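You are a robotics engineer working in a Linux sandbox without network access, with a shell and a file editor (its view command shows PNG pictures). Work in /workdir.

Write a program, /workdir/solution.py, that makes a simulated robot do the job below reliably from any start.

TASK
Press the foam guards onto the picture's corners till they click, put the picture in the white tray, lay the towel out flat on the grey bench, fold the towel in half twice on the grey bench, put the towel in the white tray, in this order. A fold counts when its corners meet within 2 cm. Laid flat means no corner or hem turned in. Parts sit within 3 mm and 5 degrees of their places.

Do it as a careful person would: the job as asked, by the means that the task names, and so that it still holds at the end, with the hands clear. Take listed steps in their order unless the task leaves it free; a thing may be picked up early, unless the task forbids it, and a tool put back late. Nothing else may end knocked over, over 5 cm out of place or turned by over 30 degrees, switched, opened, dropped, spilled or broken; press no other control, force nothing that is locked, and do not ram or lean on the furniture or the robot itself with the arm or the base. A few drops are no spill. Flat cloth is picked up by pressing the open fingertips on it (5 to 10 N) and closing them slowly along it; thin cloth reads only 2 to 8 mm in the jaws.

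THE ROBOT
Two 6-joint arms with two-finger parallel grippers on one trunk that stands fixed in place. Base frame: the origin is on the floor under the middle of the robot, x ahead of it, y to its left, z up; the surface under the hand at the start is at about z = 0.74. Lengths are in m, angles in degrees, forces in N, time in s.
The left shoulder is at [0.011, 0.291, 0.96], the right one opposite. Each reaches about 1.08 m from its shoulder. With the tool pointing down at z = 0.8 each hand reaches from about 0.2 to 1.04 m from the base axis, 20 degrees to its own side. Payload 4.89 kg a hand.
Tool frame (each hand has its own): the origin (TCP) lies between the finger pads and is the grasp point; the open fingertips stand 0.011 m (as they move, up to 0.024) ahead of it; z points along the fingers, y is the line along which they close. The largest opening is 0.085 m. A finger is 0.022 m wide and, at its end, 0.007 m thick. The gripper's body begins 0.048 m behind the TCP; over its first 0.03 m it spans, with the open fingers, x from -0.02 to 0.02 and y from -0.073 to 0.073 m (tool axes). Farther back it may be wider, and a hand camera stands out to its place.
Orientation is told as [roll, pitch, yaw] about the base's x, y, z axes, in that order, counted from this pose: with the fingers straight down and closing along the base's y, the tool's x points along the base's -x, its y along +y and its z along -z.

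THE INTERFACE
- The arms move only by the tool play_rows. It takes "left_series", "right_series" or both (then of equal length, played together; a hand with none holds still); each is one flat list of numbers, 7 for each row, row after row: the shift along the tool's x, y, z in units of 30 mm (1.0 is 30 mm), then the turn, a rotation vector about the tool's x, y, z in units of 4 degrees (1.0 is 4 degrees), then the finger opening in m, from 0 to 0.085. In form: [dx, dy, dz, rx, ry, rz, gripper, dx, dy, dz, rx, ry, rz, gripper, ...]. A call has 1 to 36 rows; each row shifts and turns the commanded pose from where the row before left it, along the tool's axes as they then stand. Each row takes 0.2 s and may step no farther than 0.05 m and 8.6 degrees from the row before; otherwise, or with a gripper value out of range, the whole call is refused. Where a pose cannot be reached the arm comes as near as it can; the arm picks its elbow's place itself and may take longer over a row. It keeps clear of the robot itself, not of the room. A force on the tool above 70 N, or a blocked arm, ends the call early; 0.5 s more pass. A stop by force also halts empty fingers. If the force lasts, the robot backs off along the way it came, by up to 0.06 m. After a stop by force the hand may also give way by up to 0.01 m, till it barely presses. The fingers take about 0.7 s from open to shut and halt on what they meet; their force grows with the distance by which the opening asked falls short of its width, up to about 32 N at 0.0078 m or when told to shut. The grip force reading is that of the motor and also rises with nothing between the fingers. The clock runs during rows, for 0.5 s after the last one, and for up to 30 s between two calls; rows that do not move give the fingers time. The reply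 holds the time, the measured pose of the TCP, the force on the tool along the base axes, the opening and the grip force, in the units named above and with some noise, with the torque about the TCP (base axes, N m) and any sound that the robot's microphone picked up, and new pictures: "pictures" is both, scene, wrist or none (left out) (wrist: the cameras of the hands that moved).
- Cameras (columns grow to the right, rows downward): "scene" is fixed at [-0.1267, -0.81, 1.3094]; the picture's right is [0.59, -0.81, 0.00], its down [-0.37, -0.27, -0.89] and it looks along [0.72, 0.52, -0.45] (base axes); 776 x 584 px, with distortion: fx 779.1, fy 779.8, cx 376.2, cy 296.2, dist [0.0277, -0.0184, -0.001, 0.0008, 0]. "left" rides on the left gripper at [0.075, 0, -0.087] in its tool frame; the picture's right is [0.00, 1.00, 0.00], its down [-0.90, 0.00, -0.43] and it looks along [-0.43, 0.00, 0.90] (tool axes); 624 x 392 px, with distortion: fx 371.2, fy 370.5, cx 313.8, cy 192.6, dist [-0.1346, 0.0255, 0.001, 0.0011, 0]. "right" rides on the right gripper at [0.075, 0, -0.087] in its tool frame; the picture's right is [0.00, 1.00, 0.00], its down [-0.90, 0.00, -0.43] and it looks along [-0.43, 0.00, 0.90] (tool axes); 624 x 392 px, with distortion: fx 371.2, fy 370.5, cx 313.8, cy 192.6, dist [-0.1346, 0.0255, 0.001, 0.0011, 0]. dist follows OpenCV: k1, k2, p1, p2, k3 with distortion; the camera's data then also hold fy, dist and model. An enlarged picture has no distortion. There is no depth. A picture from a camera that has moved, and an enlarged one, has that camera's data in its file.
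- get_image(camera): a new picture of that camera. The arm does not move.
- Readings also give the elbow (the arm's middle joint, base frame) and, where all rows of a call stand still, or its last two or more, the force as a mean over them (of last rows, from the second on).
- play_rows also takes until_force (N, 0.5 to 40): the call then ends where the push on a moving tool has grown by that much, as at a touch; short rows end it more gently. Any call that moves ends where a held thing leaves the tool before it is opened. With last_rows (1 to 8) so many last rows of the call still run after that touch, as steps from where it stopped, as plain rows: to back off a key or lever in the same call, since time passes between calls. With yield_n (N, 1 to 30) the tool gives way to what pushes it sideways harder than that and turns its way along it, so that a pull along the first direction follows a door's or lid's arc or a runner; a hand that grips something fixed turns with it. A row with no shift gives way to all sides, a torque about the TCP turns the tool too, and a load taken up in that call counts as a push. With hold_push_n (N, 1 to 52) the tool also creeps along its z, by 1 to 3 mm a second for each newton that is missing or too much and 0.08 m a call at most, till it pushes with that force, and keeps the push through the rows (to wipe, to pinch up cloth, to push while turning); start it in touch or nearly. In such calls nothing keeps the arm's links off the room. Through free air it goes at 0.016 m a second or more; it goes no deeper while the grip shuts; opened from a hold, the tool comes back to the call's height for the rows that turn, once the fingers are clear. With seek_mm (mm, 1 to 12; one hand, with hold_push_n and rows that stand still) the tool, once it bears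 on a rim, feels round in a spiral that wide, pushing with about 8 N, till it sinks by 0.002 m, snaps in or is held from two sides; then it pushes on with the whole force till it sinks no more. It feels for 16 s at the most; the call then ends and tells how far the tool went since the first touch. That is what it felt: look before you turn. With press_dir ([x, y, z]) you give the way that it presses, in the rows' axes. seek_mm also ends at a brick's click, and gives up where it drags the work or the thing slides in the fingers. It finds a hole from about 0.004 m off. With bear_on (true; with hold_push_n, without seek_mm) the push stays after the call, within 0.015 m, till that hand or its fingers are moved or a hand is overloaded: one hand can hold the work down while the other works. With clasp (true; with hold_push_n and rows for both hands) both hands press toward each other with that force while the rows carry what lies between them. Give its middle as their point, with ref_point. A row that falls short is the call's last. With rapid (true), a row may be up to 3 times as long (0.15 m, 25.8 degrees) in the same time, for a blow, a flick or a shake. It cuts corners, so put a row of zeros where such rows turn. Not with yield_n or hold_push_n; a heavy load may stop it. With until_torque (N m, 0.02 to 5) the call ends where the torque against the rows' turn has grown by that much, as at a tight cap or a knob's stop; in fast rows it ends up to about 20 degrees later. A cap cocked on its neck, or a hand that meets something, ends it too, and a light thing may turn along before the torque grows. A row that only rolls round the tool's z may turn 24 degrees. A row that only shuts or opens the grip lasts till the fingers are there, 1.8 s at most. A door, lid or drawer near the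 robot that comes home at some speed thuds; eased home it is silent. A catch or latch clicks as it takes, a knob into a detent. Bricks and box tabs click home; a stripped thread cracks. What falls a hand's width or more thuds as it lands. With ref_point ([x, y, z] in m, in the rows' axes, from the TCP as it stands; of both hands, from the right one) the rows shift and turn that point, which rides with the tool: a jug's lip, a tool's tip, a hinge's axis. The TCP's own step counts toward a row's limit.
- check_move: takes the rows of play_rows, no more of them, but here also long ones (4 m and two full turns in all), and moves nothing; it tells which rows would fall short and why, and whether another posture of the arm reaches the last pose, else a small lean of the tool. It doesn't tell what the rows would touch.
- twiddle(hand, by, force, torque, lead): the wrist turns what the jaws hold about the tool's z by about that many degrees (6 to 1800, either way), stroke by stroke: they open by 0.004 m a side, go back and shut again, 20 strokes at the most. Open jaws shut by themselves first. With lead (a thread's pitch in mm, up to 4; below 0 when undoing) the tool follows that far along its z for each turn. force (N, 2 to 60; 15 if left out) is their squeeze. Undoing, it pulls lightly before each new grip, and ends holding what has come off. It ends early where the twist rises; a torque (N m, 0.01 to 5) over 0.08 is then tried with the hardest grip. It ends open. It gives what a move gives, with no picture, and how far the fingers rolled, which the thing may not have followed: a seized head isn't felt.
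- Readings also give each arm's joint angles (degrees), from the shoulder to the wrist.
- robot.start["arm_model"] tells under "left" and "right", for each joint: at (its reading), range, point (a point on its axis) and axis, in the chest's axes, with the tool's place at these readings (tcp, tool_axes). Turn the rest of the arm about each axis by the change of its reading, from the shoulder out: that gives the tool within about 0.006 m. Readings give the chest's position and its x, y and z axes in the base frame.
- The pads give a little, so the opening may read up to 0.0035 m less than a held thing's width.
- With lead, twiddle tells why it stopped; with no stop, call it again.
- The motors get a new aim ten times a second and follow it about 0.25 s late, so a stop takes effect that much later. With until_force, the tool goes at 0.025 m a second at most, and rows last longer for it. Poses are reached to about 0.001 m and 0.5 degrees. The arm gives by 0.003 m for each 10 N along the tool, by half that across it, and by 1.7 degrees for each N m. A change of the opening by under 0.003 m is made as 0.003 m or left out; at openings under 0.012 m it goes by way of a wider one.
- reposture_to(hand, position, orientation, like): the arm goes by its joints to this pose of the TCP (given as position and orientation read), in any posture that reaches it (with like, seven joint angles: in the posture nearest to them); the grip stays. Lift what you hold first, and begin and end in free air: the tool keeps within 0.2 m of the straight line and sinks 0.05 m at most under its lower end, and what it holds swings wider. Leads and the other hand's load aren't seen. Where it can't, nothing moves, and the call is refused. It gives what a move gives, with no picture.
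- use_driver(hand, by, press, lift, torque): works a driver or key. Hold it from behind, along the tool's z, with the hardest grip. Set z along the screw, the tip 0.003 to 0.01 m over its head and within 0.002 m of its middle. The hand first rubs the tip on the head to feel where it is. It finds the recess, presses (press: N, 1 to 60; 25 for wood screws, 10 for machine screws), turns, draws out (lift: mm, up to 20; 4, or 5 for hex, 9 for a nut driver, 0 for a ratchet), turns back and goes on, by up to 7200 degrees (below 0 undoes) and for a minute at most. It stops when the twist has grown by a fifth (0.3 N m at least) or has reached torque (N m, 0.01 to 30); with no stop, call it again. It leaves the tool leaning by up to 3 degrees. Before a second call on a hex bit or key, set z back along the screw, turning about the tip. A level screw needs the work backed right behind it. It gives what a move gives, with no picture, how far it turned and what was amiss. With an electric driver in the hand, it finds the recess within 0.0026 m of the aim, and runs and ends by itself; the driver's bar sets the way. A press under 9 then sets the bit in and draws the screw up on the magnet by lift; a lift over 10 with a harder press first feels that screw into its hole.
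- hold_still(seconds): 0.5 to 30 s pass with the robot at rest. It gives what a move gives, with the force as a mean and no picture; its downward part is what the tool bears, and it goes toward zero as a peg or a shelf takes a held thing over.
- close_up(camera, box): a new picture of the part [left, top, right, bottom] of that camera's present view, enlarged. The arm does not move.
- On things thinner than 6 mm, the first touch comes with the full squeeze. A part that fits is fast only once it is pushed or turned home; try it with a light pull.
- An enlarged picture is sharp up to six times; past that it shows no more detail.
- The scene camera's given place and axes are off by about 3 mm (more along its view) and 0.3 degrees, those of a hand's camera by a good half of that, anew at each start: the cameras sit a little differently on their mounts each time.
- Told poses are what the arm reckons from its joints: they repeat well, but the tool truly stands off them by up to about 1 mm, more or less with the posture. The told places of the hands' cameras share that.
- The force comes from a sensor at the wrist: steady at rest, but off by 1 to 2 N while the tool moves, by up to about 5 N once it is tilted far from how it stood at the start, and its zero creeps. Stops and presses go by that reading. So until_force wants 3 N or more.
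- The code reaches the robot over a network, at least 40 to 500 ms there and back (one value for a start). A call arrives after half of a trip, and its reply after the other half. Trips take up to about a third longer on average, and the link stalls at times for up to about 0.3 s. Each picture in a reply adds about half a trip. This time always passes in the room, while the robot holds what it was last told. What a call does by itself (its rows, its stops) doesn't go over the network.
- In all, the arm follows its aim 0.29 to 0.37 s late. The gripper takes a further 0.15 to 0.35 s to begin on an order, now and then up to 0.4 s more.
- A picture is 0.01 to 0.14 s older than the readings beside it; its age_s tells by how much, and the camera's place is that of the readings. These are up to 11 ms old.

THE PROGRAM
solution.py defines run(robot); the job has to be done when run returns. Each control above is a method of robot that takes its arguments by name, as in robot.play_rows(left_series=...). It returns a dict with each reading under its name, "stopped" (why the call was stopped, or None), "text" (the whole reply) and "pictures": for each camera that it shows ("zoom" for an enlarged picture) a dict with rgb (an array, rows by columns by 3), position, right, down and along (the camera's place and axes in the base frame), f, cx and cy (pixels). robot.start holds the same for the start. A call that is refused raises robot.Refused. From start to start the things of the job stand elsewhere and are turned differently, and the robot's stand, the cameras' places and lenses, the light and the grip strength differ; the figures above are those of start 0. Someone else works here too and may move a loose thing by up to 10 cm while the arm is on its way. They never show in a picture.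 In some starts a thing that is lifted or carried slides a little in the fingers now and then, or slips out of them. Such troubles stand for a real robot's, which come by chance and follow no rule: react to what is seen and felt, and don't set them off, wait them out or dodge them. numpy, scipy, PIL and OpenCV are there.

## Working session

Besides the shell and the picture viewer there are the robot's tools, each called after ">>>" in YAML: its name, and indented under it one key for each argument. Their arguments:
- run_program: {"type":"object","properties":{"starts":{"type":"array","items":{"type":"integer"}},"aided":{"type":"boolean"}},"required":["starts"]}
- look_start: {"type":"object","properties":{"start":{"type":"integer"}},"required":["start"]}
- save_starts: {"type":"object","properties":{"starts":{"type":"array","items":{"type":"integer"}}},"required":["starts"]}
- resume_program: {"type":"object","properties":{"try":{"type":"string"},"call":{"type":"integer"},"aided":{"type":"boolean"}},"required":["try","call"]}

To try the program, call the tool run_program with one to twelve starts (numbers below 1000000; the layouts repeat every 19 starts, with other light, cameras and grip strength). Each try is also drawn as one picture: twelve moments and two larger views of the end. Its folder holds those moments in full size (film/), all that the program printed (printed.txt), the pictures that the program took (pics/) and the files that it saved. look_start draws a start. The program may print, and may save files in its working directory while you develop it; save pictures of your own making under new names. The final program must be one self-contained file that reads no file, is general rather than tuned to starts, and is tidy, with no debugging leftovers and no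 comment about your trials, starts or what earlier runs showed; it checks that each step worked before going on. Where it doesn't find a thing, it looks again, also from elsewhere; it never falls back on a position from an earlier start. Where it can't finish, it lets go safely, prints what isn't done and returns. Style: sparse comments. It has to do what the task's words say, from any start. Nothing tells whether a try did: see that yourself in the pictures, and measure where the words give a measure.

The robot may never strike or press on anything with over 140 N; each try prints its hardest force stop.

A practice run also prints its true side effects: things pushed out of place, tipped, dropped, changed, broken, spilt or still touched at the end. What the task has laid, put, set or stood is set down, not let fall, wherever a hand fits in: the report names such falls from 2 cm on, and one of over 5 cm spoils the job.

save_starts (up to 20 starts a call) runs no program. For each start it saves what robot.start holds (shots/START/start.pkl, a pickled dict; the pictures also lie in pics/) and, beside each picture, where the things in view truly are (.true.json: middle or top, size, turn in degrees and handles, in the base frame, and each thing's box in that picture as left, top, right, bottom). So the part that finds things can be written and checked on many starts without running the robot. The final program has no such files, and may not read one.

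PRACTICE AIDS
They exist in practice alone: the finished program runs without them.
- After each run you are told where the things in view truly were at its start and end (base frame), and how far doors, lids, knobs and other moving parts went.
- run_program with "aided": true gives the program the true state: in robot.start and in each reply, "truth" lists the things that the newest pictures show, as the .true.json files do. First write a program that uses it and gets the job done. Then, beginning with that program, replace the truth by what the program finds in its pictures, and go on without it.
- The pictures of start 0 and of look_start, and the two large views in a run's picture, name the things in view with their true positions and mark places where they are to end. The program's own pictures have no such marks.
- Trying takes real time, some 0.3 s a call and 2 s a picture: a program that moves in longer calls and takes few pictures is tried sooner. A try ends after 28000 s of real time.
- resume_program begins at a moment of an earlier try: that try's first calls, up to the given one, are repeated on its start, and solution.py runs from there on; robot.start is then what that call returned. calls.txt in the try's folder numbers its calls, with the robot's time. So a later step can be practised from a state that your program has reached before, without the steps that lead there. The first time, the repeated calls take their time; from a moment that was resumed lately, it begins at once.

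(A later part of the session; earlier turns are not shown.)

```bash
cd /workdir; ls; ls dev; wc -l dev/*.py; cat dev/build.sh dev/lab.sh dev/var.sh
```

```text
__pycache__
dev
pics
runs
shots
solution.py
start0
base.py
build.sh
cam.py
cloth.py
data.py
debug.py
e1.py
e10.py
e11.py
e12.py
e13.py
e14.py
e15.py
e16.py
e17.py
e18.py
e19.py
e2.py
e20.py
e21.py
e22.py
e23.py
e24.py
e25.py
e26.py
e27.py
e28.py
e29.py
e3.py
e30.py
e31.py
e32.py
e33.py
e34.py
e35.py
e36.py
e37.py
e38.py
e4.py
e5.py
e6.py
e7.py
e8.py
e9.py
exp.py
fake.py
kcheck.py
kin.py
lab.py
lab.sh
layouts.py
main.py
mont.py
rig.py
rigid.py
scout.py
see.py
soft.py
things.py
util.py
var.sh
    60 dev/base.py
    39 dev/cam.py
   134 dev/cloth.py
    34 dev/data.py
    46 dev/debug.py
    30 dev/e1.py
    89 dev/e10.py
    30 dev/e11.py
    11 dev/e12.py
    38 dev/e13.py
    35 dev/e14.py
    36 dev/e15.py
    17 dev/e16.py
     5 dev/e17.py
    17 dev/e18.py
    15 dev/e19.py
    19 dev/e2.py
    28 dev/e20.py
    11 dev/e21.py
    38 dev/e22.py
    41 dev/e23.py
    42 dev/e24.py
    15 dev/e25.py
    39 dev/e26.py
    23 dev/e27.py
    48 dev/e28.py
    20 dev/e29.py
    33 dev/e3.py
    53 dev/e30.py
    23 dev/e31.py
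    40 dev/e32.py
    46 dev/e33.py
    29 dev/e34.py
    48 dev/e35.py
    18 dev/e36.py
    28 dev/e37.py
    47 dev/e38.py
     6 dev/e4.py
    35 dev/e5.py
    23 dev/e6.py
    34 dev/e7.py
    44 dev/e8.py
    82 dev/e9.py
    43 dev/exp.py
    33 dev/fake.py
    21 dev/kcheck.py
    60 dev/kin.py
    76 dev/lab.py
    25 dev/layouts.py
    14 dev/main.py
    13 dev/mont.py
   118 dev/rig.py
   417 dev/rigid.py
    56 dev/scout.py
   187 dev/see.py
   244 dev/soft.py
    78 dev/things.py
    11 dev/util.py
  2945 total
#!/bin/bash
# build.sh [final]
cd /workdir/dev
parts="base kin rig see things cloth scout rigid soft main"
python3 - "$1" $parts <<'P'
import sys,os,re
final=sys.argv[1]=='final'; out=[]
for p in sys.argv[2:]:
    if os.path.exists(p+'.py'): out.append(open(p+'.py').read().strip('\n'))
    if p=='base' and not final: out.append(open('debug.py').read().strip('\n'))
s='\n\n\n'.join(out)+'\n'
if final: s=''.join(l for l in s.splitlines(True) if not l.rstrip().endswith('#D'))
open('/workdir/solution.py','w').write(s)
P
python3 -m py_compile /workdir/solution.py && wc -l /workdir/solution.py
#!/bin/bash
cd /workdir/dev; for p in base debug kin rig see things cloth scout rigid soft $*; do cat $p.py; echo; echo; done > ../solution.py; python3 -m py_compile ../solution.py
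#!/bin/bash
cd /workdir; sed -i "s/^V = .*/V = $2/" dev/$1.py; dev/lab.sh e21 $1
```

```bash
cd /workdir/dev; cat base.py kin.py rig.py
```

```text
import itertools
import math
from collections import namedtuple

import cv2
import numpy as np
from scipy.ndimage import distance_transform_edt, gaussian_filter1d, map_coordinates, minimum_filter1d
from scipy.spatial.transform import Rotation as Rot

HOME = np.diag([-1.0, 1.0, -1.0])
X, Y, UP = np.eye(3)
OPEN = 0.085
HANDS = ('left', 'right')
SIDE = {'left': 1.0, 'right': -1.0}
OTHER = {'left': 'right', 'right': 'left'}
LENS = np.array([0.075, 0, -0.087])


def unit(v):
    v = np.asarray(v, float)
    return v / (np.linalg.norm(v) + 1e-12)


def wrap(a, period=360.0):
    return (a + period / 2) % period - period / 2


def heading(a):
    return np.array([math.cos(math.radians(a)), math.sin(math.radians(a)), 0.0])


def bearing(v):
    return math.degrees(math.atan2(v[1], v[0]))


def turn(axis, a):
    return Rot.from_rotvec(unit(axis) * math.radians(a)).as_matrix()


def down(yaw, pitch=0.0, roll=0.0):
    return Rot.from_euler('xyz', [roll, pitch, yaw], degrees=True).as_matrix() @ HOME


def tilt(R, way, angle):
    """Leans the tool so that the fingers point partly along the way."""
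    return turn(np.cross(way, UP), angle) @ R


def at(p, z):
    return np.array([p[0], p[1], z], float)


def apart(a, b):
    return math.hypot(a[0] - b[0], a[1] - b[1])


def lean_and_yaw(R):
    axis = np.cross(-UP, R[:, 2])
    lean = unit(axis) * math.atan2(np.linalg.norm(axis), -R[2, 2])
    return lean, bearing(Rot.from_rotvec(-lean).apply(-R[:, 0]))
BASE = {h: np.array([0.06, 0.42 * SIDE[h], 0.96]) for h in HANDS}
SHELF_SETBACK, SHELF_UNDERSIDE, BENCH_DEPTH = 0.445, 1.35, 0.8
PARK = {h: (np.array([0.36, 0.58 * SIDE[h], 1.05]), down(0)) for h in HANDS}


def norm(v):
    return np.linalg.norm(v, axis=-1, keepdims=True)


def dot(a, b):
    return np.sum(a * b, -1, keepdims=True)


def arm_shape(h, p, R):
    """For tool poses (N x 3, N x 3 x 3): the spare reach, the last joint's angle and capsules round the links."""
    s, shoulder = -SIDE[h], BASE[h]
    x, y, z = R[..., 0], R[..., 1], R[..., 2]
    wrist = p - 0.242 * z
    d = wrist - shoulder
    rho = np.maximum(np.hypot(d[:, 0], d[:, 1]), 0.135)
    a = np.arctan2(d[:, 1], d[:, 0]) - s * np.arcsin(0.134 / rho)
    f = np.stack([np.cos(a), np.sin(a), 0 * a], -1)
    n = np.cross(UP, f)
    u = np.cross(z, n)
    u /= norm(u) + 1e-9
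    knuckle = wrist - 0.1 * u
    n = n * s
    span = knuckle - 0.134 * n - shoulder
    D = norm(span)
    slope = np.arctan2(span[:, 2:], dot(span, f)) + np.arccos(np.clip((0.425 ** 2 + D ** 2 - 0.392 ** 2) / (0.85 * D), -1, 1))
    elbow = shoulder + 0.425 * (np.cos(slope) * f + np.sin(slope) * UP)
    roll = np.degrees(np.arctan2(dot(np.cross(-x, u), z), dot(-x, u)))[:, 0]
    lens = p + 0.075 * x - 0.087 * z
    links = [(shoulder + 0.138 * n, elbow + 0.138 * n, 0.055), (shoulder - 0.1 * UP + 0 * n, shoulder + 0.138 * n, 0.06),
             (elbow + 0.02 * n, elbow + 0.147 * n, 0.055), (elbow + 0.007 * n, knuckle - 0.127 * n, 0.04),
             (knuckle - 0.147 * n, knuckle, 0.04), (knuckle - 0.01 * u, wrist + 0.01 * u, 0.04),
             (wrist - 0.02 * z, p - 0.09 * z, 0.043), (lens, lens - 0.02 * x - 0.03 * z, 0.025),
             (p - 0.055 * z - 0.04 * y, p - 0.055 * z + 0.04 * y, 0.025), (p - 0.055 * z, p + 0.01 * z, 0.02)]
    return 0.817 - D[:, 0], roll, links


def last_joint(h, p, R):
    return arm_shape(h, p[None], R[None])[1][0]


def capsule_gap(a, b):
    (p, p1, r), (q, q1, s) = a, b
    u, v, w = p1 - p, q1 - q, p - q
    uu, uv, vv, uw, vw = dot(u, u), dot(u, v), dot(v, v), dot(u, w), dot(v, w)
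    i = np.clip((uv * vw - vv * uw) / (uu * vv - uv * uv + 1e-12), 0, 1)
    j = np.clip((uv * i + vw) / vv, 0, 1)
    i = np.clip((uv * j - uw) / uu, 0, 1)
    return norm(w + i * u - j * v)[:, 0] - r - s


def headroom(link, front):
    """How far a link stays from the shelf over the bench and from the wall behind it."""
    a, b, radius = link
    x, _, z = (a - front * X + np.linspace(0, 1, 5)[:, None, None] * (b - a)).T
    return np.minimum(np.maximum(SHELF_SETBACK - x, SHELF_UNDERSIDE - z), BENCH_DEPTH - x).min() - radius


class Rig:
    """Plays straight moves for one or both hands and keeps track of the commanded poses."""

    def __init__(self, robot):
        self.robot = robot
        self.last = robot.start
        self.front = 0.2
        self.grip = {h: OPEN for h in HANDS}
        self.pos, self.rot, self.heard, self.cut = {}, {}, '', False
        for h in HANDS:
            self.pos[h], self.rot[h] = self.measured(h)

    def measured(self, h):
        o = self.last[h + '_orientation']
        return np.array(self.last[h + '_position'], float), down(o[2], o[1], o[0])

    def gap(self, h):
        return self.last[h + '_finger_gap']

    def squeeze(self, h):
        return self.last[h + '_finger_force']

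    def force(self, h):
        return np.array(self.last[h + '_force'], float)

    def follow(self, h, slack):
        p, R = self.measured(h)
        push = -self.force(h) @ R[:, 2]
        if push > 3:
            p = p + 0.0003 * push * R[:, 2]
        if np.linalg.norm(p - self.pos[h]) > slack:
            self.pos[h] = p
        if Rot.from_matrix(R.T @ self.rot[h]).magnitude() > 8 * slack:
            self.rot[h] = R

    def path(self, legs, step):
        """A leg maps hands to (position, rotation, opening), None for no change, and may give 'rows' and 'step'."""
        hands = [h for h in HANDS if any(h in leg for leg in legs)]
        way = {h: [(self.pos[h], self.rot[h], self.grip[h])] for h in hands}
        for leg in legs:
            n, spans = leg.get('rows', 1), {}
            for h in hands:
                p, R, _ = way[h][-1]
                q, S, grip = (a if b is None else b for a, b in zip(way[h][-1], (*leg.get(h, ()), None, None, None)))
                (lean, yaw), (lean1, yaw1) = lean_and_yaw(R), lean_and_yaw(S)
                roll = last_joint(h, q, S) - last_joint(h, p, R)
                spin = wrap(yaw1 - yaw)
                if abs(spin) > 30:
                    spin = roll + wrap(spin - roll)
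                spans[h] = (p, q - p, lean, lean1 - lean, yaw, spin, grip)
                angle = math.degrees(np.linalg.norm(lean1 - lean))
                angle = math.sqrt(angle ** 2 + spin ** 2 + angle * abs(spin))
                n = max(n, math.ceil(np.linalg.norm(q - p) / leg.get('step', step)), math.ceil(angle / 8.0))
            for h, (p, dp, lean, dlean, yaw, spin, grip) in spans.items():
                for t in np.arange(1, n + 1) / n:
                    way[h].append((p + t * dp, Rot.from_rotvec(lean + t * dlean).as_matrix() @ down(yaw + t * spin), grip))
        return way

    def go(self, *legs, step=0.045, pictures='none', **options):
        way = self.path(legs, step)
        total = len(next(iter(way.values()))) - 1
        for i in range(0, total, 36):
            end, series = min(i + 36, total), {}
            for h, poses in way.items():
                series[h + '_series'] = [
                    float(x) for (p, R, _), (q, S, grip) in zip(poses[i:end], poses[i + 1:end + 1])
                    for x in (*(R.T @ (q - p) / 0.03), *(Rot.from_matrix(R.T @ S).as_rotvec(degrees=True) / 4), grip)]
            self.last = self.robot.play_rows(pictures=pictures if end == total else 'none', **series, **options)
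            self.heard += self.last['text']
            trace(self, way, options)  #D
            self.cut = bool(self.last['stopped']) or 'out of reach' in self.last['text']
            for h in way:
                self.pos[h], self.rot[h], self.grip[h] = way[h][end]
                self.follow(h, 0.0 if self.cut else 0.001 if 'hold_push_n' in options else 0.002)
            if self.cut:
                break
        return self.last

    def move(self, h, *way, **options):
        return self.go(*[{h: w} for w in way], **options)

    def room(self, way):
        """The least margin along the poses to the arms' reach, wrist stops, own bases, the room and each other."""
        margin, links = 1.0, {}
        for h in HANDS:
            poses = way.get(h, [(self.pos[h], self.rot[h])])
            spare, roll, links[h] = arm_shape(h, np.array([w[0] for w in poses]), np.array([w[1] for w in poses]))
            if h in way:
                own = min(capsule_gap(a, b).min() for a in links[h][:2] for b in links[h][4:])
                margin = min(margin, spare.min() - 0.002, (173 - np.abs(roll).max()) / 1000, own - 0.055,
                             *(headroom(link, self.front) - 0.008 for link in links[h][3:]))
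        return min(margin, min(capsule_gap(a, b).min() for a in links['left'] for b in links['right']) - 0.005)

    def ease(self, h, *poses):
        """The margin of one arm at these poses while the other is parked."""
        return self.room({h: poses, OTHER[h]: [PARK[OTHER[h]]]})

    def travel(self, goals, height=0.89, **options):
        """Goes up, over and down to the goals by the first route on which the arms have room."""
        rise = {h: (at(self.pos[h], max(self.pos[h][2], height)),) for h in HANDS if self.pos[h][2] < height and h in goals}
        over = {h: (at(p, max(p[2], height)), *rest) for h, (p, *rest) in goals.items()}
        aside = [leg for h in HANDS if h not in goals for leg in ({h: (at(self.pos[h], max(self.pos[h][2], 0.95)),)}, {h: PARK[h]})]
        midway = {h: (at((0.52, 0.3 * SIDE[h]), over[h][0][2]), None, *goals[h][2:]) for h in goals}
        singly = [{h: over[h]} for h in goals]
        routes = [[over], aside[:1] + [dict(over, **aside[1])] if aside else singly, aside + singly[::-1],
                  aside + [midway, over], aside + [midway] + singly, aside + [midway] + singly[::-1]]
        best = (-9, None)
        for route in routes:
            legs = [rise] * bool(rise) + route + [goals] * any(p[2] < height for p, *_ in goals.values())
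            margin = self.room({h: poses[1:] for h, poses in self.path(legs, 0.045).items()})
            if margin > best[0] + 0.003:
                best = (margin, legs)
            if best[0] >= 0:
                break
        if best[0] < 0: log('tight route %.3f' % best[0], {h: goals[h][0].round(2) for h in goals})  #D
        return self.go(*best[1], *[{h: () for h in goals}] * ('pictures' in options), **options)
```

```bash
cd /workdir/dev; cat see.py things.py cloth.py
```

```text
EITHER, AROUND, BODY = range(3)


def ramp(x, low, high):
    return np.clip((x - low) / (high - low), 0, 1).astype(np.float32)


def oblong(a, b):
    return np.array([[a, b], [-a, b], [-a, -b], [a, -b]]) / 2


def place(pose, points, z=0.0):
    """Points of a thing at pose (x, y, yaw) in the base frame."""
    points = np.asarray(points, float)
    return at(pose, 0) + points[..., :1] * heading(pose[2]) + points[..., 1:2] * heading(pose[2] + 90) + np.multiply.outer(z, UP)


def local(pose, P):
    return (np.asarray(P, float)[..., :2] - pose[:2]) @ np.array([heading(pose[2])[:2], heading(pose[2] + 90)[:2]]).T


def tip_lead(gap):
    """How far the fingertips stand ahead of the TCP."""
    return 0.011 + 0.05715 * (math.sqrt(1 - ((gap / 2 - 0.0049) / 0.05715) ** 2) - 0.753)


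class View:
    """A hand camera's picture with its colours sorted out."""

    def __init__(self, pic, tool, gap, white=None, mount=np.zeros(6)):
        self.rgb = np.ascontiguousarray(pic['rgb'][..., :3]).astype(np.uint8)
        self.c = np.array(pic['position'], float)
        u, _, vt = np.linalg.svd(np.array([pic['right'], pic['down'], pic['along']], float))
        self.c += mount[:3] @ u @ vt
        self.A = Rot.from_rotvec(-mount[3:]).as_matrix() @ u @ vt
        self.K = np.array([[pic['f'], 0, pic['cx']], [0, pic.get('fy', pic['f']), pic['cy']], [0, 0, 1.0]])
        self.dist = np.array(pic['dist'] if pic.get('dist') is not None else [0.0] * 5, float)
        self.free = self.beside_fingers(tool, gap)
        soft = cv2.GaussianBlur(self.rgb.astype(np.float32), (0, 0), 0.8) + 4
        self.white = self.bench_colour(soft) if white is None else white
        r, g, b = cv2.split(soft / self.white.astype(np.float32))
        rg, gb = np.log(r / g), np.log(g / b)
        self.light = (r + g + b) / 3
        self.warm = rg + gb
        self.cool = b - r
        self.rusty = ramp(rg, -0.08, 0.3)
        self.red = ramp(rg - gb, 0.2, 0.4)
        self.blue = ramp(self.cool, 0.4, 0.6) * ramp(self.warm, -0.4, -0.6)
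        self.brown = ramp(rg, 0.05, 0.2) * (1 - self.red) * ramp(gb, 0.5, 0.4)
        self.grey = ramp(np.hypot(rg, gb), 0.2, 0.12) * ramp(self.light, 0.5, 0.72)
        near = cv2.GaussianBlur(self.red, (0, 0), 10) + 1e-4
        self.cream = ramp(self.light * near / (cv2.GaussianBlur(r * self.red, (0, 0), 10) + 2e-4), 0.88, 1.06) * (1 - self.red)
        self.dark = -self.light
        self.slate = np.maximum(ramp(self.light, 0.75, 0.6) * ramp(rg, 0.06, 0.0), self.blue)
        self.line = ramp(cv2.morphologyEx(np.log(self.light), cv2.MORPH_TOPHAT, np.ones((7, 7))), 0.02, 0.14)
        self.bare = self.free * (cv2.morphologyEx(self.red, cv2.MORPH_CLOSE, np.ones((15, 15))) < 0.5)
        self.plain = self.bare * (cv2.dilate(self.blue, np.ones((5, 5))) < 0.5)

    def beside_fingers(self, tool, gap):
        p, R = tool
        free = np.ones(self.rgb.shape[:2], np.float32)
        tip, y = tip_lead(gap), gap / 2
        pad = [(0.013, y - 0.001, tip + 0.002), (0.013, y + 0.010, tip + 0.002), (0.013, y - 0.001, tip - 0.04), (0.013, y + 0.017, tip - 0.04)]
        link = [(0.016, y - 0.001, tip - 0.036), (0.016, y + 0.027, tip - 0.03), (0.02, 0.012 + y / 3, -0.035), (0.02, 0.045 + y * 0.7, -0.035)]
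        for side in (1, -1):
            for part in (pad, link):
                uv = self.project(p + np.array([(s * a, side * b, c) for a, b, c in part for s in (1, -1)]) @ R.T, clip=False)
                cv2.fillConvexPoly(free, cv2.convexHull(np.int32(uv.round())), 0)
        return free

    def bench_colour(self, soft):
        px = soft[self.free > 0][::7]
        px = px[px.mean(1) > np.percentile(px.mean(1), 35)]
        tint = np.log(px[:, :2] / px[:, 1:])
        count, xs, ys = np.histogram2d(*tint.T, bins=50, range=[[-0.2, 0.3]] * 2)
        i, j = np.unravel_index(np.argmax(cv2.GaussianBlur(count, (0, 0), 2)), count.shape)
        return np.median(px[np.hypot(tint[:, 0] - xs[i], tint[:, 1] - ys[j]) < 0.05], 0)

    def project(self, P, clip=True):
        q = (np.asarray(P, float) - self.c) @ self.A.T
        z = np.maximum(q[..., 2], 1e-6)
        x, y = q[..., 0] / z, q[..., 1] / z
        r2 = x * x + y * y
        k1, k2, p1, p2, k3 = self.dist
        off = ((q[..., 2] < 0.01) | (r2 > 1.6)) & clip
        r2 = np.minimum(r2, 1.6)
        k = 1 + r2 * (k1 + r2 * (k2 + r2 * k3))
        u = (x * k + 2 * p1 * x * y + p2 * (r2 + 2 * x * x)) * self.K[0, 0] + self.K[0, 2]
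        v = (y * k + p1 * (r2 + 2 * y * y) + 2 * p2 * x * y) * self.K[1, 1] + self.K[1, 2]
        return np.stack([np.where(off, -1e4, u), np.where(off, -1e4, v)], -1)

    def sample(self, P, layer):
        uv = self.project(P).astype(np.float32)
        return cv2.remap(getattr(self, layer), uv[..., 0], uv[..., 1], cv2.INTER_LINEAR)


class Chart:
    """A level sheet at height z on which views are drawn; rows run along x, columns along y."""

    def __init__(self, views, centre, half, res, z):
        self.views, self.res, self.z = views, res, z
        half = np.broadcast_to(half, 2)
        self.origin = np.asarray(centre, float)[:2] - half
        self.P = self.point(np.moveaxis(np.indices(np.int32(2 * half / res) + 1), 0, -1))

    def point(self, ij):
        xy = self.origin + np.asarray(ij, float) * self.res
        return np.concatenate([xy, np.full(xy.shape[:-1] + (1,), self.z)], -1)

    def pixels(self, P):
        return np.int32(np.round((np.asarray(P, float)[..., :2] - self.origin) / self.res))[..., ::-1].copy()

    def draw(self, layer, where='free', P=None):
        total, seen, P = 0, 0, self.P if P is None else P
        for view in self.views:
            w = (view.sample(P, where) > 0.99) * ((view.c[2] - self.z) / np.linalg.norm(P - view.c, axis=-1)) ** 8
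            total, seen = total + w * view.sample(P, layer), seen + w
        return (total / np.maximum(seen, 1e-9)).astype(np.float32), (seen > 0).astype(np.float32)


def search(chart, image, seen, shape, yaws, count=1):
    """The poses at which the shape's body stands out most from its surround, each with its contrast.
    A shape is a list of outlines, the outermost first, each labelled BODY, AROUND or EITHER."""
    n = int(np.linalg.norm(shape[0][0], axis=1).max() / chart.res) + 1
    best, best_yaw = np.full(image.shape, -9.0, np.float32), np.zeros(image.shape)
    for yaw in yaws:
        stencil = np.zeros((2 * n + 1, 2 * n + 1), np.uint8)
        for outline, label in shape:
            ij = place((0, 0, yaw), outline)[:, 1::-1] / chart.res + n
            cv2.fillPoly(stencil, [np.int32(ij * 16)], label, shift=4)
        means, share = [], 1.0
        for label in (BODY, AROUND):
            k = np.float32(stencil == label)
            k /= k.sum()
            part = np.maximum(cv2.filter2D(seen, -1, k, borderType=cv2.BORDER_CONSTANT), 1e-3)
            means.append(cv2.filter2D(image * seen, -1, k, borderType=cv2.BORDER_CONSTANT) / part)
            share = share * np.minimum(part / 0.75, 1)
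        score = (means[0] - means[1]) * share
        best_yaw[score > best] = yaw
        best = np.maximum(best, score)
    found = []
    for _ in range(count):
        ij = np.unravel_index(np.argmax(best), best.shape)
        found.append((np.array([*chart.point(ij)[:2], best_yaw[ij]]), float(best[ij])))
        best[np.linalg.norm(chart.P - chart.P[ij], axis=-1) < 0.6 * np.ptp(shape[1][0], axis=0).min()] = -9
    return found


def refine(views, layer, pose, edges, reaches, least, where='free'):
    """Fits the pose to the steps down in a layer across edges (from, to, top z, foot z; the thing on their left).
    Gives the pose and the share of the edges in sight that agree."""
    points, normals, heights = [], [], []
    for a, b, top, foot in edges:
        a, b = np.array(a, float), np.array(b, float)
        for t in np.linspace(0, 1, int(np.linalg.norm(b - a) / 0.002) + 2):
            points.append(a + t * (b - a))
            normals.append(unit([b[1] - a[1], a[0] - b[0]]))
            heights.append((top, foot))
    points, normals, heights = np.array(points), np.array(normals), np.array(heights)
    pose, agree = np.array(pose, float), 0.0
    for reach in reaches:
        n = place((0, 0, pose[2]), normals)
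        offsets = np.linspace(-1, 1, 41) * (reach + 0.002)
        k = max(1, round(0.0012 / (offsets[1] - offsets[0])))
        rows, misses, weights, shown = [], [], [], 0
        for view in views:
            facing = np.sum((view.c - place(pose, points)) * n, 1) > 0
            P = place(pose, points, np.where(facing, heights[:, 1], heights[:, 0]))
            lines = P[:, None] + offsets[:, None] * n[:, None]
            profile = cv2.GaussianBlur(view.sample(lines, layer), (2 * k + 1, 1), 0)
            step = profile[:, :-2 * k] - profile[:, 2 * k:]
            peak = np.maximum(step - 0.7 * step.max(1, keepdims=True), 0) + 1e-9
            peak *= np.abs(np.arange(step.shape[1]) - step.argmax(1)[:, None]) <= 2 * k
            clear = view.sample(lines, where).min(1) > 0.99
            shown += clear.sum()
            arm = P - at(pose, 0)
            rows.append(np.c_[n[:, :2], arm[:, 0] * n[:, 1] - arm[:, 1] * n[:, 0]])
            misses.append(peak @ offsets[k:-k] / (peak.sum(1) + 1e-12))
            weights.append(clear * ramp(step.max(1), least / 2, least * 1.5))
        J, miss, weight = np.vstack(rows), np.concatenate(misses), np.concatenate(weights)
        change = np.zeros(3)
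        for scale in (reach, reach / 2, reach / 4, reach / 4):
            w = weight / (1 + ((miss - J @ change) / scale) ** 2) ** 2
            change = np.linalg.solve(J.T @ (J * w[:, None]) + np.diag([0.3, 0.3, 0.0003]), J.T @ (w * miss))
        pose += [change[0], change[1], math.degrees(change[2])]
        agree = np.sum((weight > 0.5) & (np.abs(miss - J @ change) < 0.6 * reach)) / max(shown, 0.3 * len(points))
    return pose, agree
BENCH = 0.74
BOARD_TOP, BOARD_SIZE = BENCH + 0.014, (0.22, 0.34)
TRAY_FLOOR, TRAY_RIM, TRAY_SIZE = BENCH + 0.004, BENCH + 0.055, (0.23, 0.29)
FRAME_SIZE, FRAME_HEIGHT, BAR, GLASS = (0.17, 0.13), 0.02, 0.018, 0.006
GUARD_HEIGHT, GUARD_CAP, GUARD_GRIP = 0.019, 0.008, 0.0105
GUARD_TOPS = np.array([BOARD_TOP, BENCH, BOARD_TOP + FRAME_HEIGHT]) + GUARD_HEIGHT
GUARD = np.array([[-24, -24], [24, -24], [24, 5], [5, 5], [5, 24], [-24, 24]]) / 1000


def sides(outline, top, foot, trim):
    edges = []
    for a, b in zip(outline, np.roll(outline, -1, 0)):
        edges.append((a + unit(b - a) * trim, b - unit(b - a) * trim, top, foot))
    return edges


def rings(size, *bands):
    return [(oblong(size[0] + 2 * out, size[1] + 2 * out), label) for out, label in bands]


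def fit_frame(views, pose, foot=BOARD_TOP):
    top = foot + FRAME_HEIGHT
    outer = sides(oblong(*FRAME_SIZE), top, foot, 0.036)
    inner = sides(oblong(FRAME_SIZE[0] - 2 * BAR, FRAME_SIZE[1] - 2 * BAR)[::-1], top, top - 0.005, 0.003)
    pose, agree = refine(views, 'rusty', pose, outer + inner, (0.006, 0.004), 0.15, 'plain')
    return refine(views, 'rusty', pose, outer, (0.002, 0.002), 0.15, 'plain')[0], agree


def find_frame(views, centre, half, foot=BOARD_TOP):
    chart = Chart(views, centre, half, 0.003, foot + 0.016)
    shape = rings(FRAME_SIZE, (0.012, AROUND), (0, BODY), (-BAR, AROUND))
    (pose, score), = search(chart, *chart.draw('brown', 'plain'), shape, np.arange(0, 180, 3.0))
    pose, agree = fit_frame(views, pose, foot)
    return pose if score > 0.3 and agree > 0.45 else None


def fit_guard(views, pose, top, reaches=(0.005, 0.003, 0.0015), squash=(1, 1)):
    edges = sides(GUARD * squash, top, top - GUARD_HEIGHT, 0.002)
    for k in (1, 4):
        a, b = edges[k][:2]
        edges[k] = (a + unit(b - a) * 0.006, b - unit(b - a) * 0.006, top, top - GUARD_CAP)
    return refine(views, 'cool', pose, edges, reaches, 0.1)


def find_guards(views, centre, half, top):
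    chart = Chart(views, centre, half, 0.002, top - 0.004)
    found = search(chart, *chart.draw('blue'), [(oblong(0.06, 0.06), AROUND), (GUARD, BODY)], np.arange(0, 360, 9.0), 6)
    fits = [fit_guard(views, pose, top) for pose, score in found if score > 0.45]
    return [pose for pose, agree in fits if agree > 0.55]


def find_board(views, centre, half, front=0):
    chart = Chart(views, centre, half, 0.004, BOARD_TOP)
    slate, seen = chart.draw('slate', 'bare')
    a, b = BOARD_SIZE
    shape = rings(BOARD_SIZE, (0.016, AROUND), (-0.004, BODY), (-0.02, EITHER))
    (pose, score), = search(chart, slate, seen * (chart.P[..., 0] > front), shape, np.arange(0, 180, 3.0))
    pose, _ = refine(views, 'dark', pose, sides(oblong(a - 0.007, b - 0.007), BOARD_TOP, BOARD_TOP, 0.01), (0.012, 0.006, 0.004), 0.08, 'bare')
    return pose if score > 0.25 else None


def find_tray(views, centre, half):
    """The tray is known by the thin bright line of its rim."""
    shape = rings(TRAY_SIZE, (0.024, AROUND), (0.008, EITHER), (0.001, BODY), (-0.005, EITHER), (-0.012, AROUND), (-0.03, EITHER))
    chart = Chart(views, centre, half, 0.004, TRAY_RIM)
    line, seen = chart.draw('line', 'bare')
    (pose, score), = search(chart, cv2.dilate(line, np.ones((3, 3))), seen, shape, np.arange(0, 180, 3.0))
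    pose, agree = refine(views, 'line', pose, sides(oblong(*TRAY_SIZE), TRAY_RIM, TRAY_RIM, 0.01), (0.008, 0.005), 0.1, 'bare')
    return pose if score > 0.35 and agree > 0.6 else None


def find_front(views):
    """The x of the bench's front edge."""
    chart = Chart(views, (0.45, -0.1), (0.4, 0.5), 0.004, BENCH)
    grey, seen = chart.draw('grey')
    solid = cv2.erode(np.uint8((grey > 0.5) | (seen == 0)), np.ones((12, 5), np.uint8), anchor=(2, 0)) * seen
    first = solid.argmax(0)[solid.any(0)]
    return chart.point((np.percentile(first, 35), 0))[0] + 0.009 if len(first) > 50 else None
TOWEL_SIZE, LAYER = (0.295, 0.414), 0.0055
STRIPE, STRIPE_PITCH, SELVAGE = 0.0162, 0.07, 0.0008
FIRST_STRIPE = {'cream': 0.078, 'red': 0.0615}
HEM_BANDS = {'cream': ((0.003, 0.012, 1), (0.022, 0.062, 0), (0.074, 0.082, 1)),
             'red': ((0.004, 0.045, 0), (0.057, 0.066, 1), (0.078, 0.09, 0))}
Tip = namedtuple('Tip', 'point run ahead behind doubt hem')


def disc(radius, res):
    return cv2.getStructuringElement(cv2.MORPH_ELLIPSE, (2 * round(radius / res) + 1,) * 2)


class Cloth:
    """The towel as seen from above: its mask, its cream stripes and its outline, which runs anticlockwise."""

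    STEP = 0.002

    def __init__(self, views, centre, half, z):
        self.chart = chart = Chart(views, centre, half, 0.0015, z)
        red, self.seen = chart.draw('red')
        red = cv2.morphologyEx(np.uint8(red > 0.5), cv2.MORPH_OPEN, disc(0.003, chart.res))
        banded = cv2.morphologyEx(red, cv2.MORPH_CLOSE, disc(0.012, chart.res))
        count, labels, stats, _ = cv2.connectedComponentsWithStats(banded)
        self.found = count > 1 and stats[1:, 4].max() * chart.res ** 2 > 0.008
        if not self.found:
            return
        self.red = red * (labels == 1 + np.argmax(stats[1:, 4]))
        self.cream = self.adjoining(chart.draw('cream')[0] > 0.5, chart.draw('light')[0], banded)
        whole = cv2.morphologyEx(self.red | self.cream, cv2.MORPH_CLOSE, disc(0.0045, chart.res))
        whole = cv2.morphologyEx(whole, cv2.MORPH_OPEN, disc(0.003, chart.res))
        contour = max(cv2.findContours(whole, cv2.RETR_EXTERNAL, cv2.CHAIN_APPROX_NONE)[0], key=cv2.contourArea)
        self.mask = cv2.drawContours(np.zeros_like(whole), [contour], -1, 1, -1)
        self.cream *= self.mask
        self.area = self.mask.sum() * chart.res ** 2
        self.centre = chart.P[self.mask > 0].mean(0)
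        hidden = chart.point(contour[cv2.erode(self.seen, np.ones((7, 7)), borderValue=0)[contour[:, 0, 1], contour[:, 0, 0]] == 0, 0, ::-1])
        self.hidden = hidden[len(hidden) // 2] if len(hidden) > 3 else None
        ring = gaussian_filter1d(chart.point(contour[:, 0, ::-1]), 1.2, axis=0, mode='wrap')
        if np.cross(ring, np.roll(ring, -1, 0))[:, 2].sum() < 0:
            ring = ring[::-1]
        run = np.r_[0, np.cumsum(np.linalg.norm(np.diff(ring, axis=0), axis=1))]
        self.outline = np.stack([np.interp(np.arange(0, run[-1], self.STEP), run, c) for c in ring.T], 1)

    def adjoining(self, pale, light, banded):
        """The pale cells between red bands, or next to one and lighter than the bench beyond."""
        cells, nearest = distance_transform_edt(self.red == 0, return_indices=True)
        way = (np.indices(pale.shape) - nearest) / np.maximum(cells, 1)
        beyond = map_coordinates(light, nearest + way * 0.026 / self.chart.res, order=0, mode='nearest')
        pale = pale & ((banded > 0) | (light > 1.07 * beyond)) & (cells * self.chart.res < STRIPE + 0.005)
        return np.uint8(pale & pale[tuple(np.int32(np.round(nearest + way * np.minimum(cells, 4))))] & (self.red == 0))

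    def along(self, i, start, end):
        steps = np.arange(round(abs(start) / self.STEP), round(abs(end) / self.STEP) + 1) * int(np.sign(end))
        return self.outline[(i + steps) % len(self.outline)]

    def likeness(self, point, hem, side, bands):
        """How well the stripes by a point match those by a corner with its hem that way."""
        shares = []
        for start, end, pale in bands:
            P = point + np.linspace(0.006, 0.055, 10)[:, None, None] * hem + np.linspace(start, end, 6)[:, None] * side
            shares.append(map_coordinates(self.cream if pale else self.red, self.chart.pixels(P).T[::-1], order=0).mean())
        return np.mean(shares) / 2 + min(shares) / 2

    def tips(self):
        """Where the outline is pointed, each place with the doubt that it is a corner of the towel and not of a fold."""
        k, found = round(0.03 / self.STEP), []
        ahead, behind = np.roll(self.outline, -k, 0) - self.outline, np.roll(self.outline, k, 0) - self.outline
        angles = np.degrees(np.arctan2(np.cross(ahead, behind)[:, 2], np.sum(ahead * behind, 1))) % 360
        for i in np.flatnonzero((angles == minimum_filter1d(angles, 2 * k + 1, mode='wrap')) & (angles < 150)):
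            point, ways = self.outline[i], [unit(np.diff(self.along(i, s * 0.008, s * 0.045), axis=0).sum(0)) for s in (1, -1)]
            angle = (bearing(ways[1]) - bearing(ways[0])) % 360
            like, hem = max((self.likeness(point, *ways[::way], bands), hem) for hem, bands in HEM_BANDS.items() for way in (1, -1))
            pale = self.cream[(np.linalg.norm(self.chart.P - point, axis=-1) < 0.034) & (self.mask > 0)].mean()
            by_stripes, by_shape = 1.5 * (1 - like) + abs(angle - 88) / 70, 0.45 + 3 * pale + max(angle - 95, 0) / 100
            found.append(Tip(point, i * self.STEP, *ways, *min((by_stripes, hem), (by_shape, 'red'))))
        return found

    def edges(self):
        """Pairs of tips that may be the ends of an edge, in the outline's order, each with a cost; short hems cost least."""
        pairs, girth = [], len(self.outline) * self.STEP
        for first, second in itertools.permutations(self.tips(), 2):
            span, run = apart(first.point, second.point), (second.run - first.run) % girth
            long = first.hem != second.hem
            if span > 0.12 and run < girth / 2:
                misfit = 20 * max(span - TOWEL_SIZE[long] - 0.015, 0) + 3 * abs(run - TOWEL_SIZE[long]) + 5 * max(0.2 - span, 0)
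                pairs.append((first.doubt + second.doubt + misfit + 0.25 * long, first, second))
        return pairs

    def corners(self):
        """The outline's four corners (near right, far right, far left, near left), and how much of each is missing."""
        found, missing = [], []
        yaw = wrap(cv2.minAreaRect(np.float32(self.outline[:, :2]))[2], 90)
        for slant in (-135, -45, 45, 135):
            i = np.argmax(self.outline @ heading(yaw + slant))
            lines = []
            for sign in (1, -1):
                dx, dy, x, y = cv2.fitLine(np.float32(self.along(i, sign * 0.008, sign * 0.05)[:, :2]), cv2.DIST_HUBER, 0.001, 1e-4, 1e-4)[:, 0]
                inward = np.array([-dy, dx]) * np.sign(np.array([-dy, dx]) @ (self.centre[:2] - (x, y)))
                lines.append((inward, inward @ (x, y) + SELVAGE))
            (n, c), (m, d) = lines
            square = abs(n @ m) < 0.45
            corner = at(np.linalg.solve([n, m], [c, d]), self.chart.z) if square else self.outline[i]
            found.append(corner)
            missing.append(apart(corner, self.outline[i]) if square else 0.03)
        return np.array(found), np.array(missing)

    def hem(self, corner, along, out):
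        return max(HEM_BANDS, key=lambda hem: self.likeness(corner, -out, along, HEM_BANDS[hem]))

    def top_corner(self, corner, along, out, hem, z):
        """The top layer's corner near a corner of the outline, from where its first two stripes end; along runs down the side edge."""
        res, ends, first = 0.0005, [], FIRST_STRIPE[hem]
        for middle in (first, first + STRIPE_PITCH):
            s, t = middle + np.arange(-0.05, 0.05, res), np.arange(-0.07, 0.025, res)
            P = at(corner, z) + s[:, None, None] * along + t[:, None] * out
            red = self.chart.draw('red', P=P)[0]
            pale = cv2.blur(1 - red, (round(0.016 / res), round(STRIPE / res)))[30:-30]
            (i, j), (m, n) = [(30 + pale[:, k].argmax(), k) for k in (20, 70)]
            if min(pale[i - 30, j], pale[m - 30, n]) < 0.6:
                return None
            rows = m + (np.arange(n, len(t)) - n) * (m - i) / (n - j)
            lines = [map_coordinates(red, [rows + d / res, np.arange(n, len(t))], order=1) > 0.5 for d in (-0.005, -0.002, 0.002, 0.005, -0.013, 0.013)]
            runs = [np.argmax(np.r_[line != (k >= 4), True]) for k, line in enumerate(lines)]
            end = min(sorted(runs[:4])[0], max(runs[4:]), len(rows) - 1)
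            ends.append(at(corner, z) + (s[0] + res * rows[end]) * along + (t[n + end] - SELVAGE) * out)
        return ends[0] + first * unit(ends[0] - ends[1])

    def flat(self):
        """The corners if the towel lies square and open, with no corner or hem turned in."""
        corners, missing = self.corners()
        lengths = np.array([apart(corners[k], corners[k - 1]) for k in range(4)])
        error = lengths - np.tile(TOWEL_SIZE, 2)
        log('flat?', 'area %.4f' % self.area, (error * 1000).round(), (missing * 1000).round(), mm(corners[:, None] - own()[np.linalg.norm(corners[:, None] - own(), axis=-1).argmin(1)][:, None]), towel_fact())  #D
        return corners if self.area > 0.117 and missing.max() < 0.0065 and -0.016 < error.min() and error.max() < 0.012 else None
```

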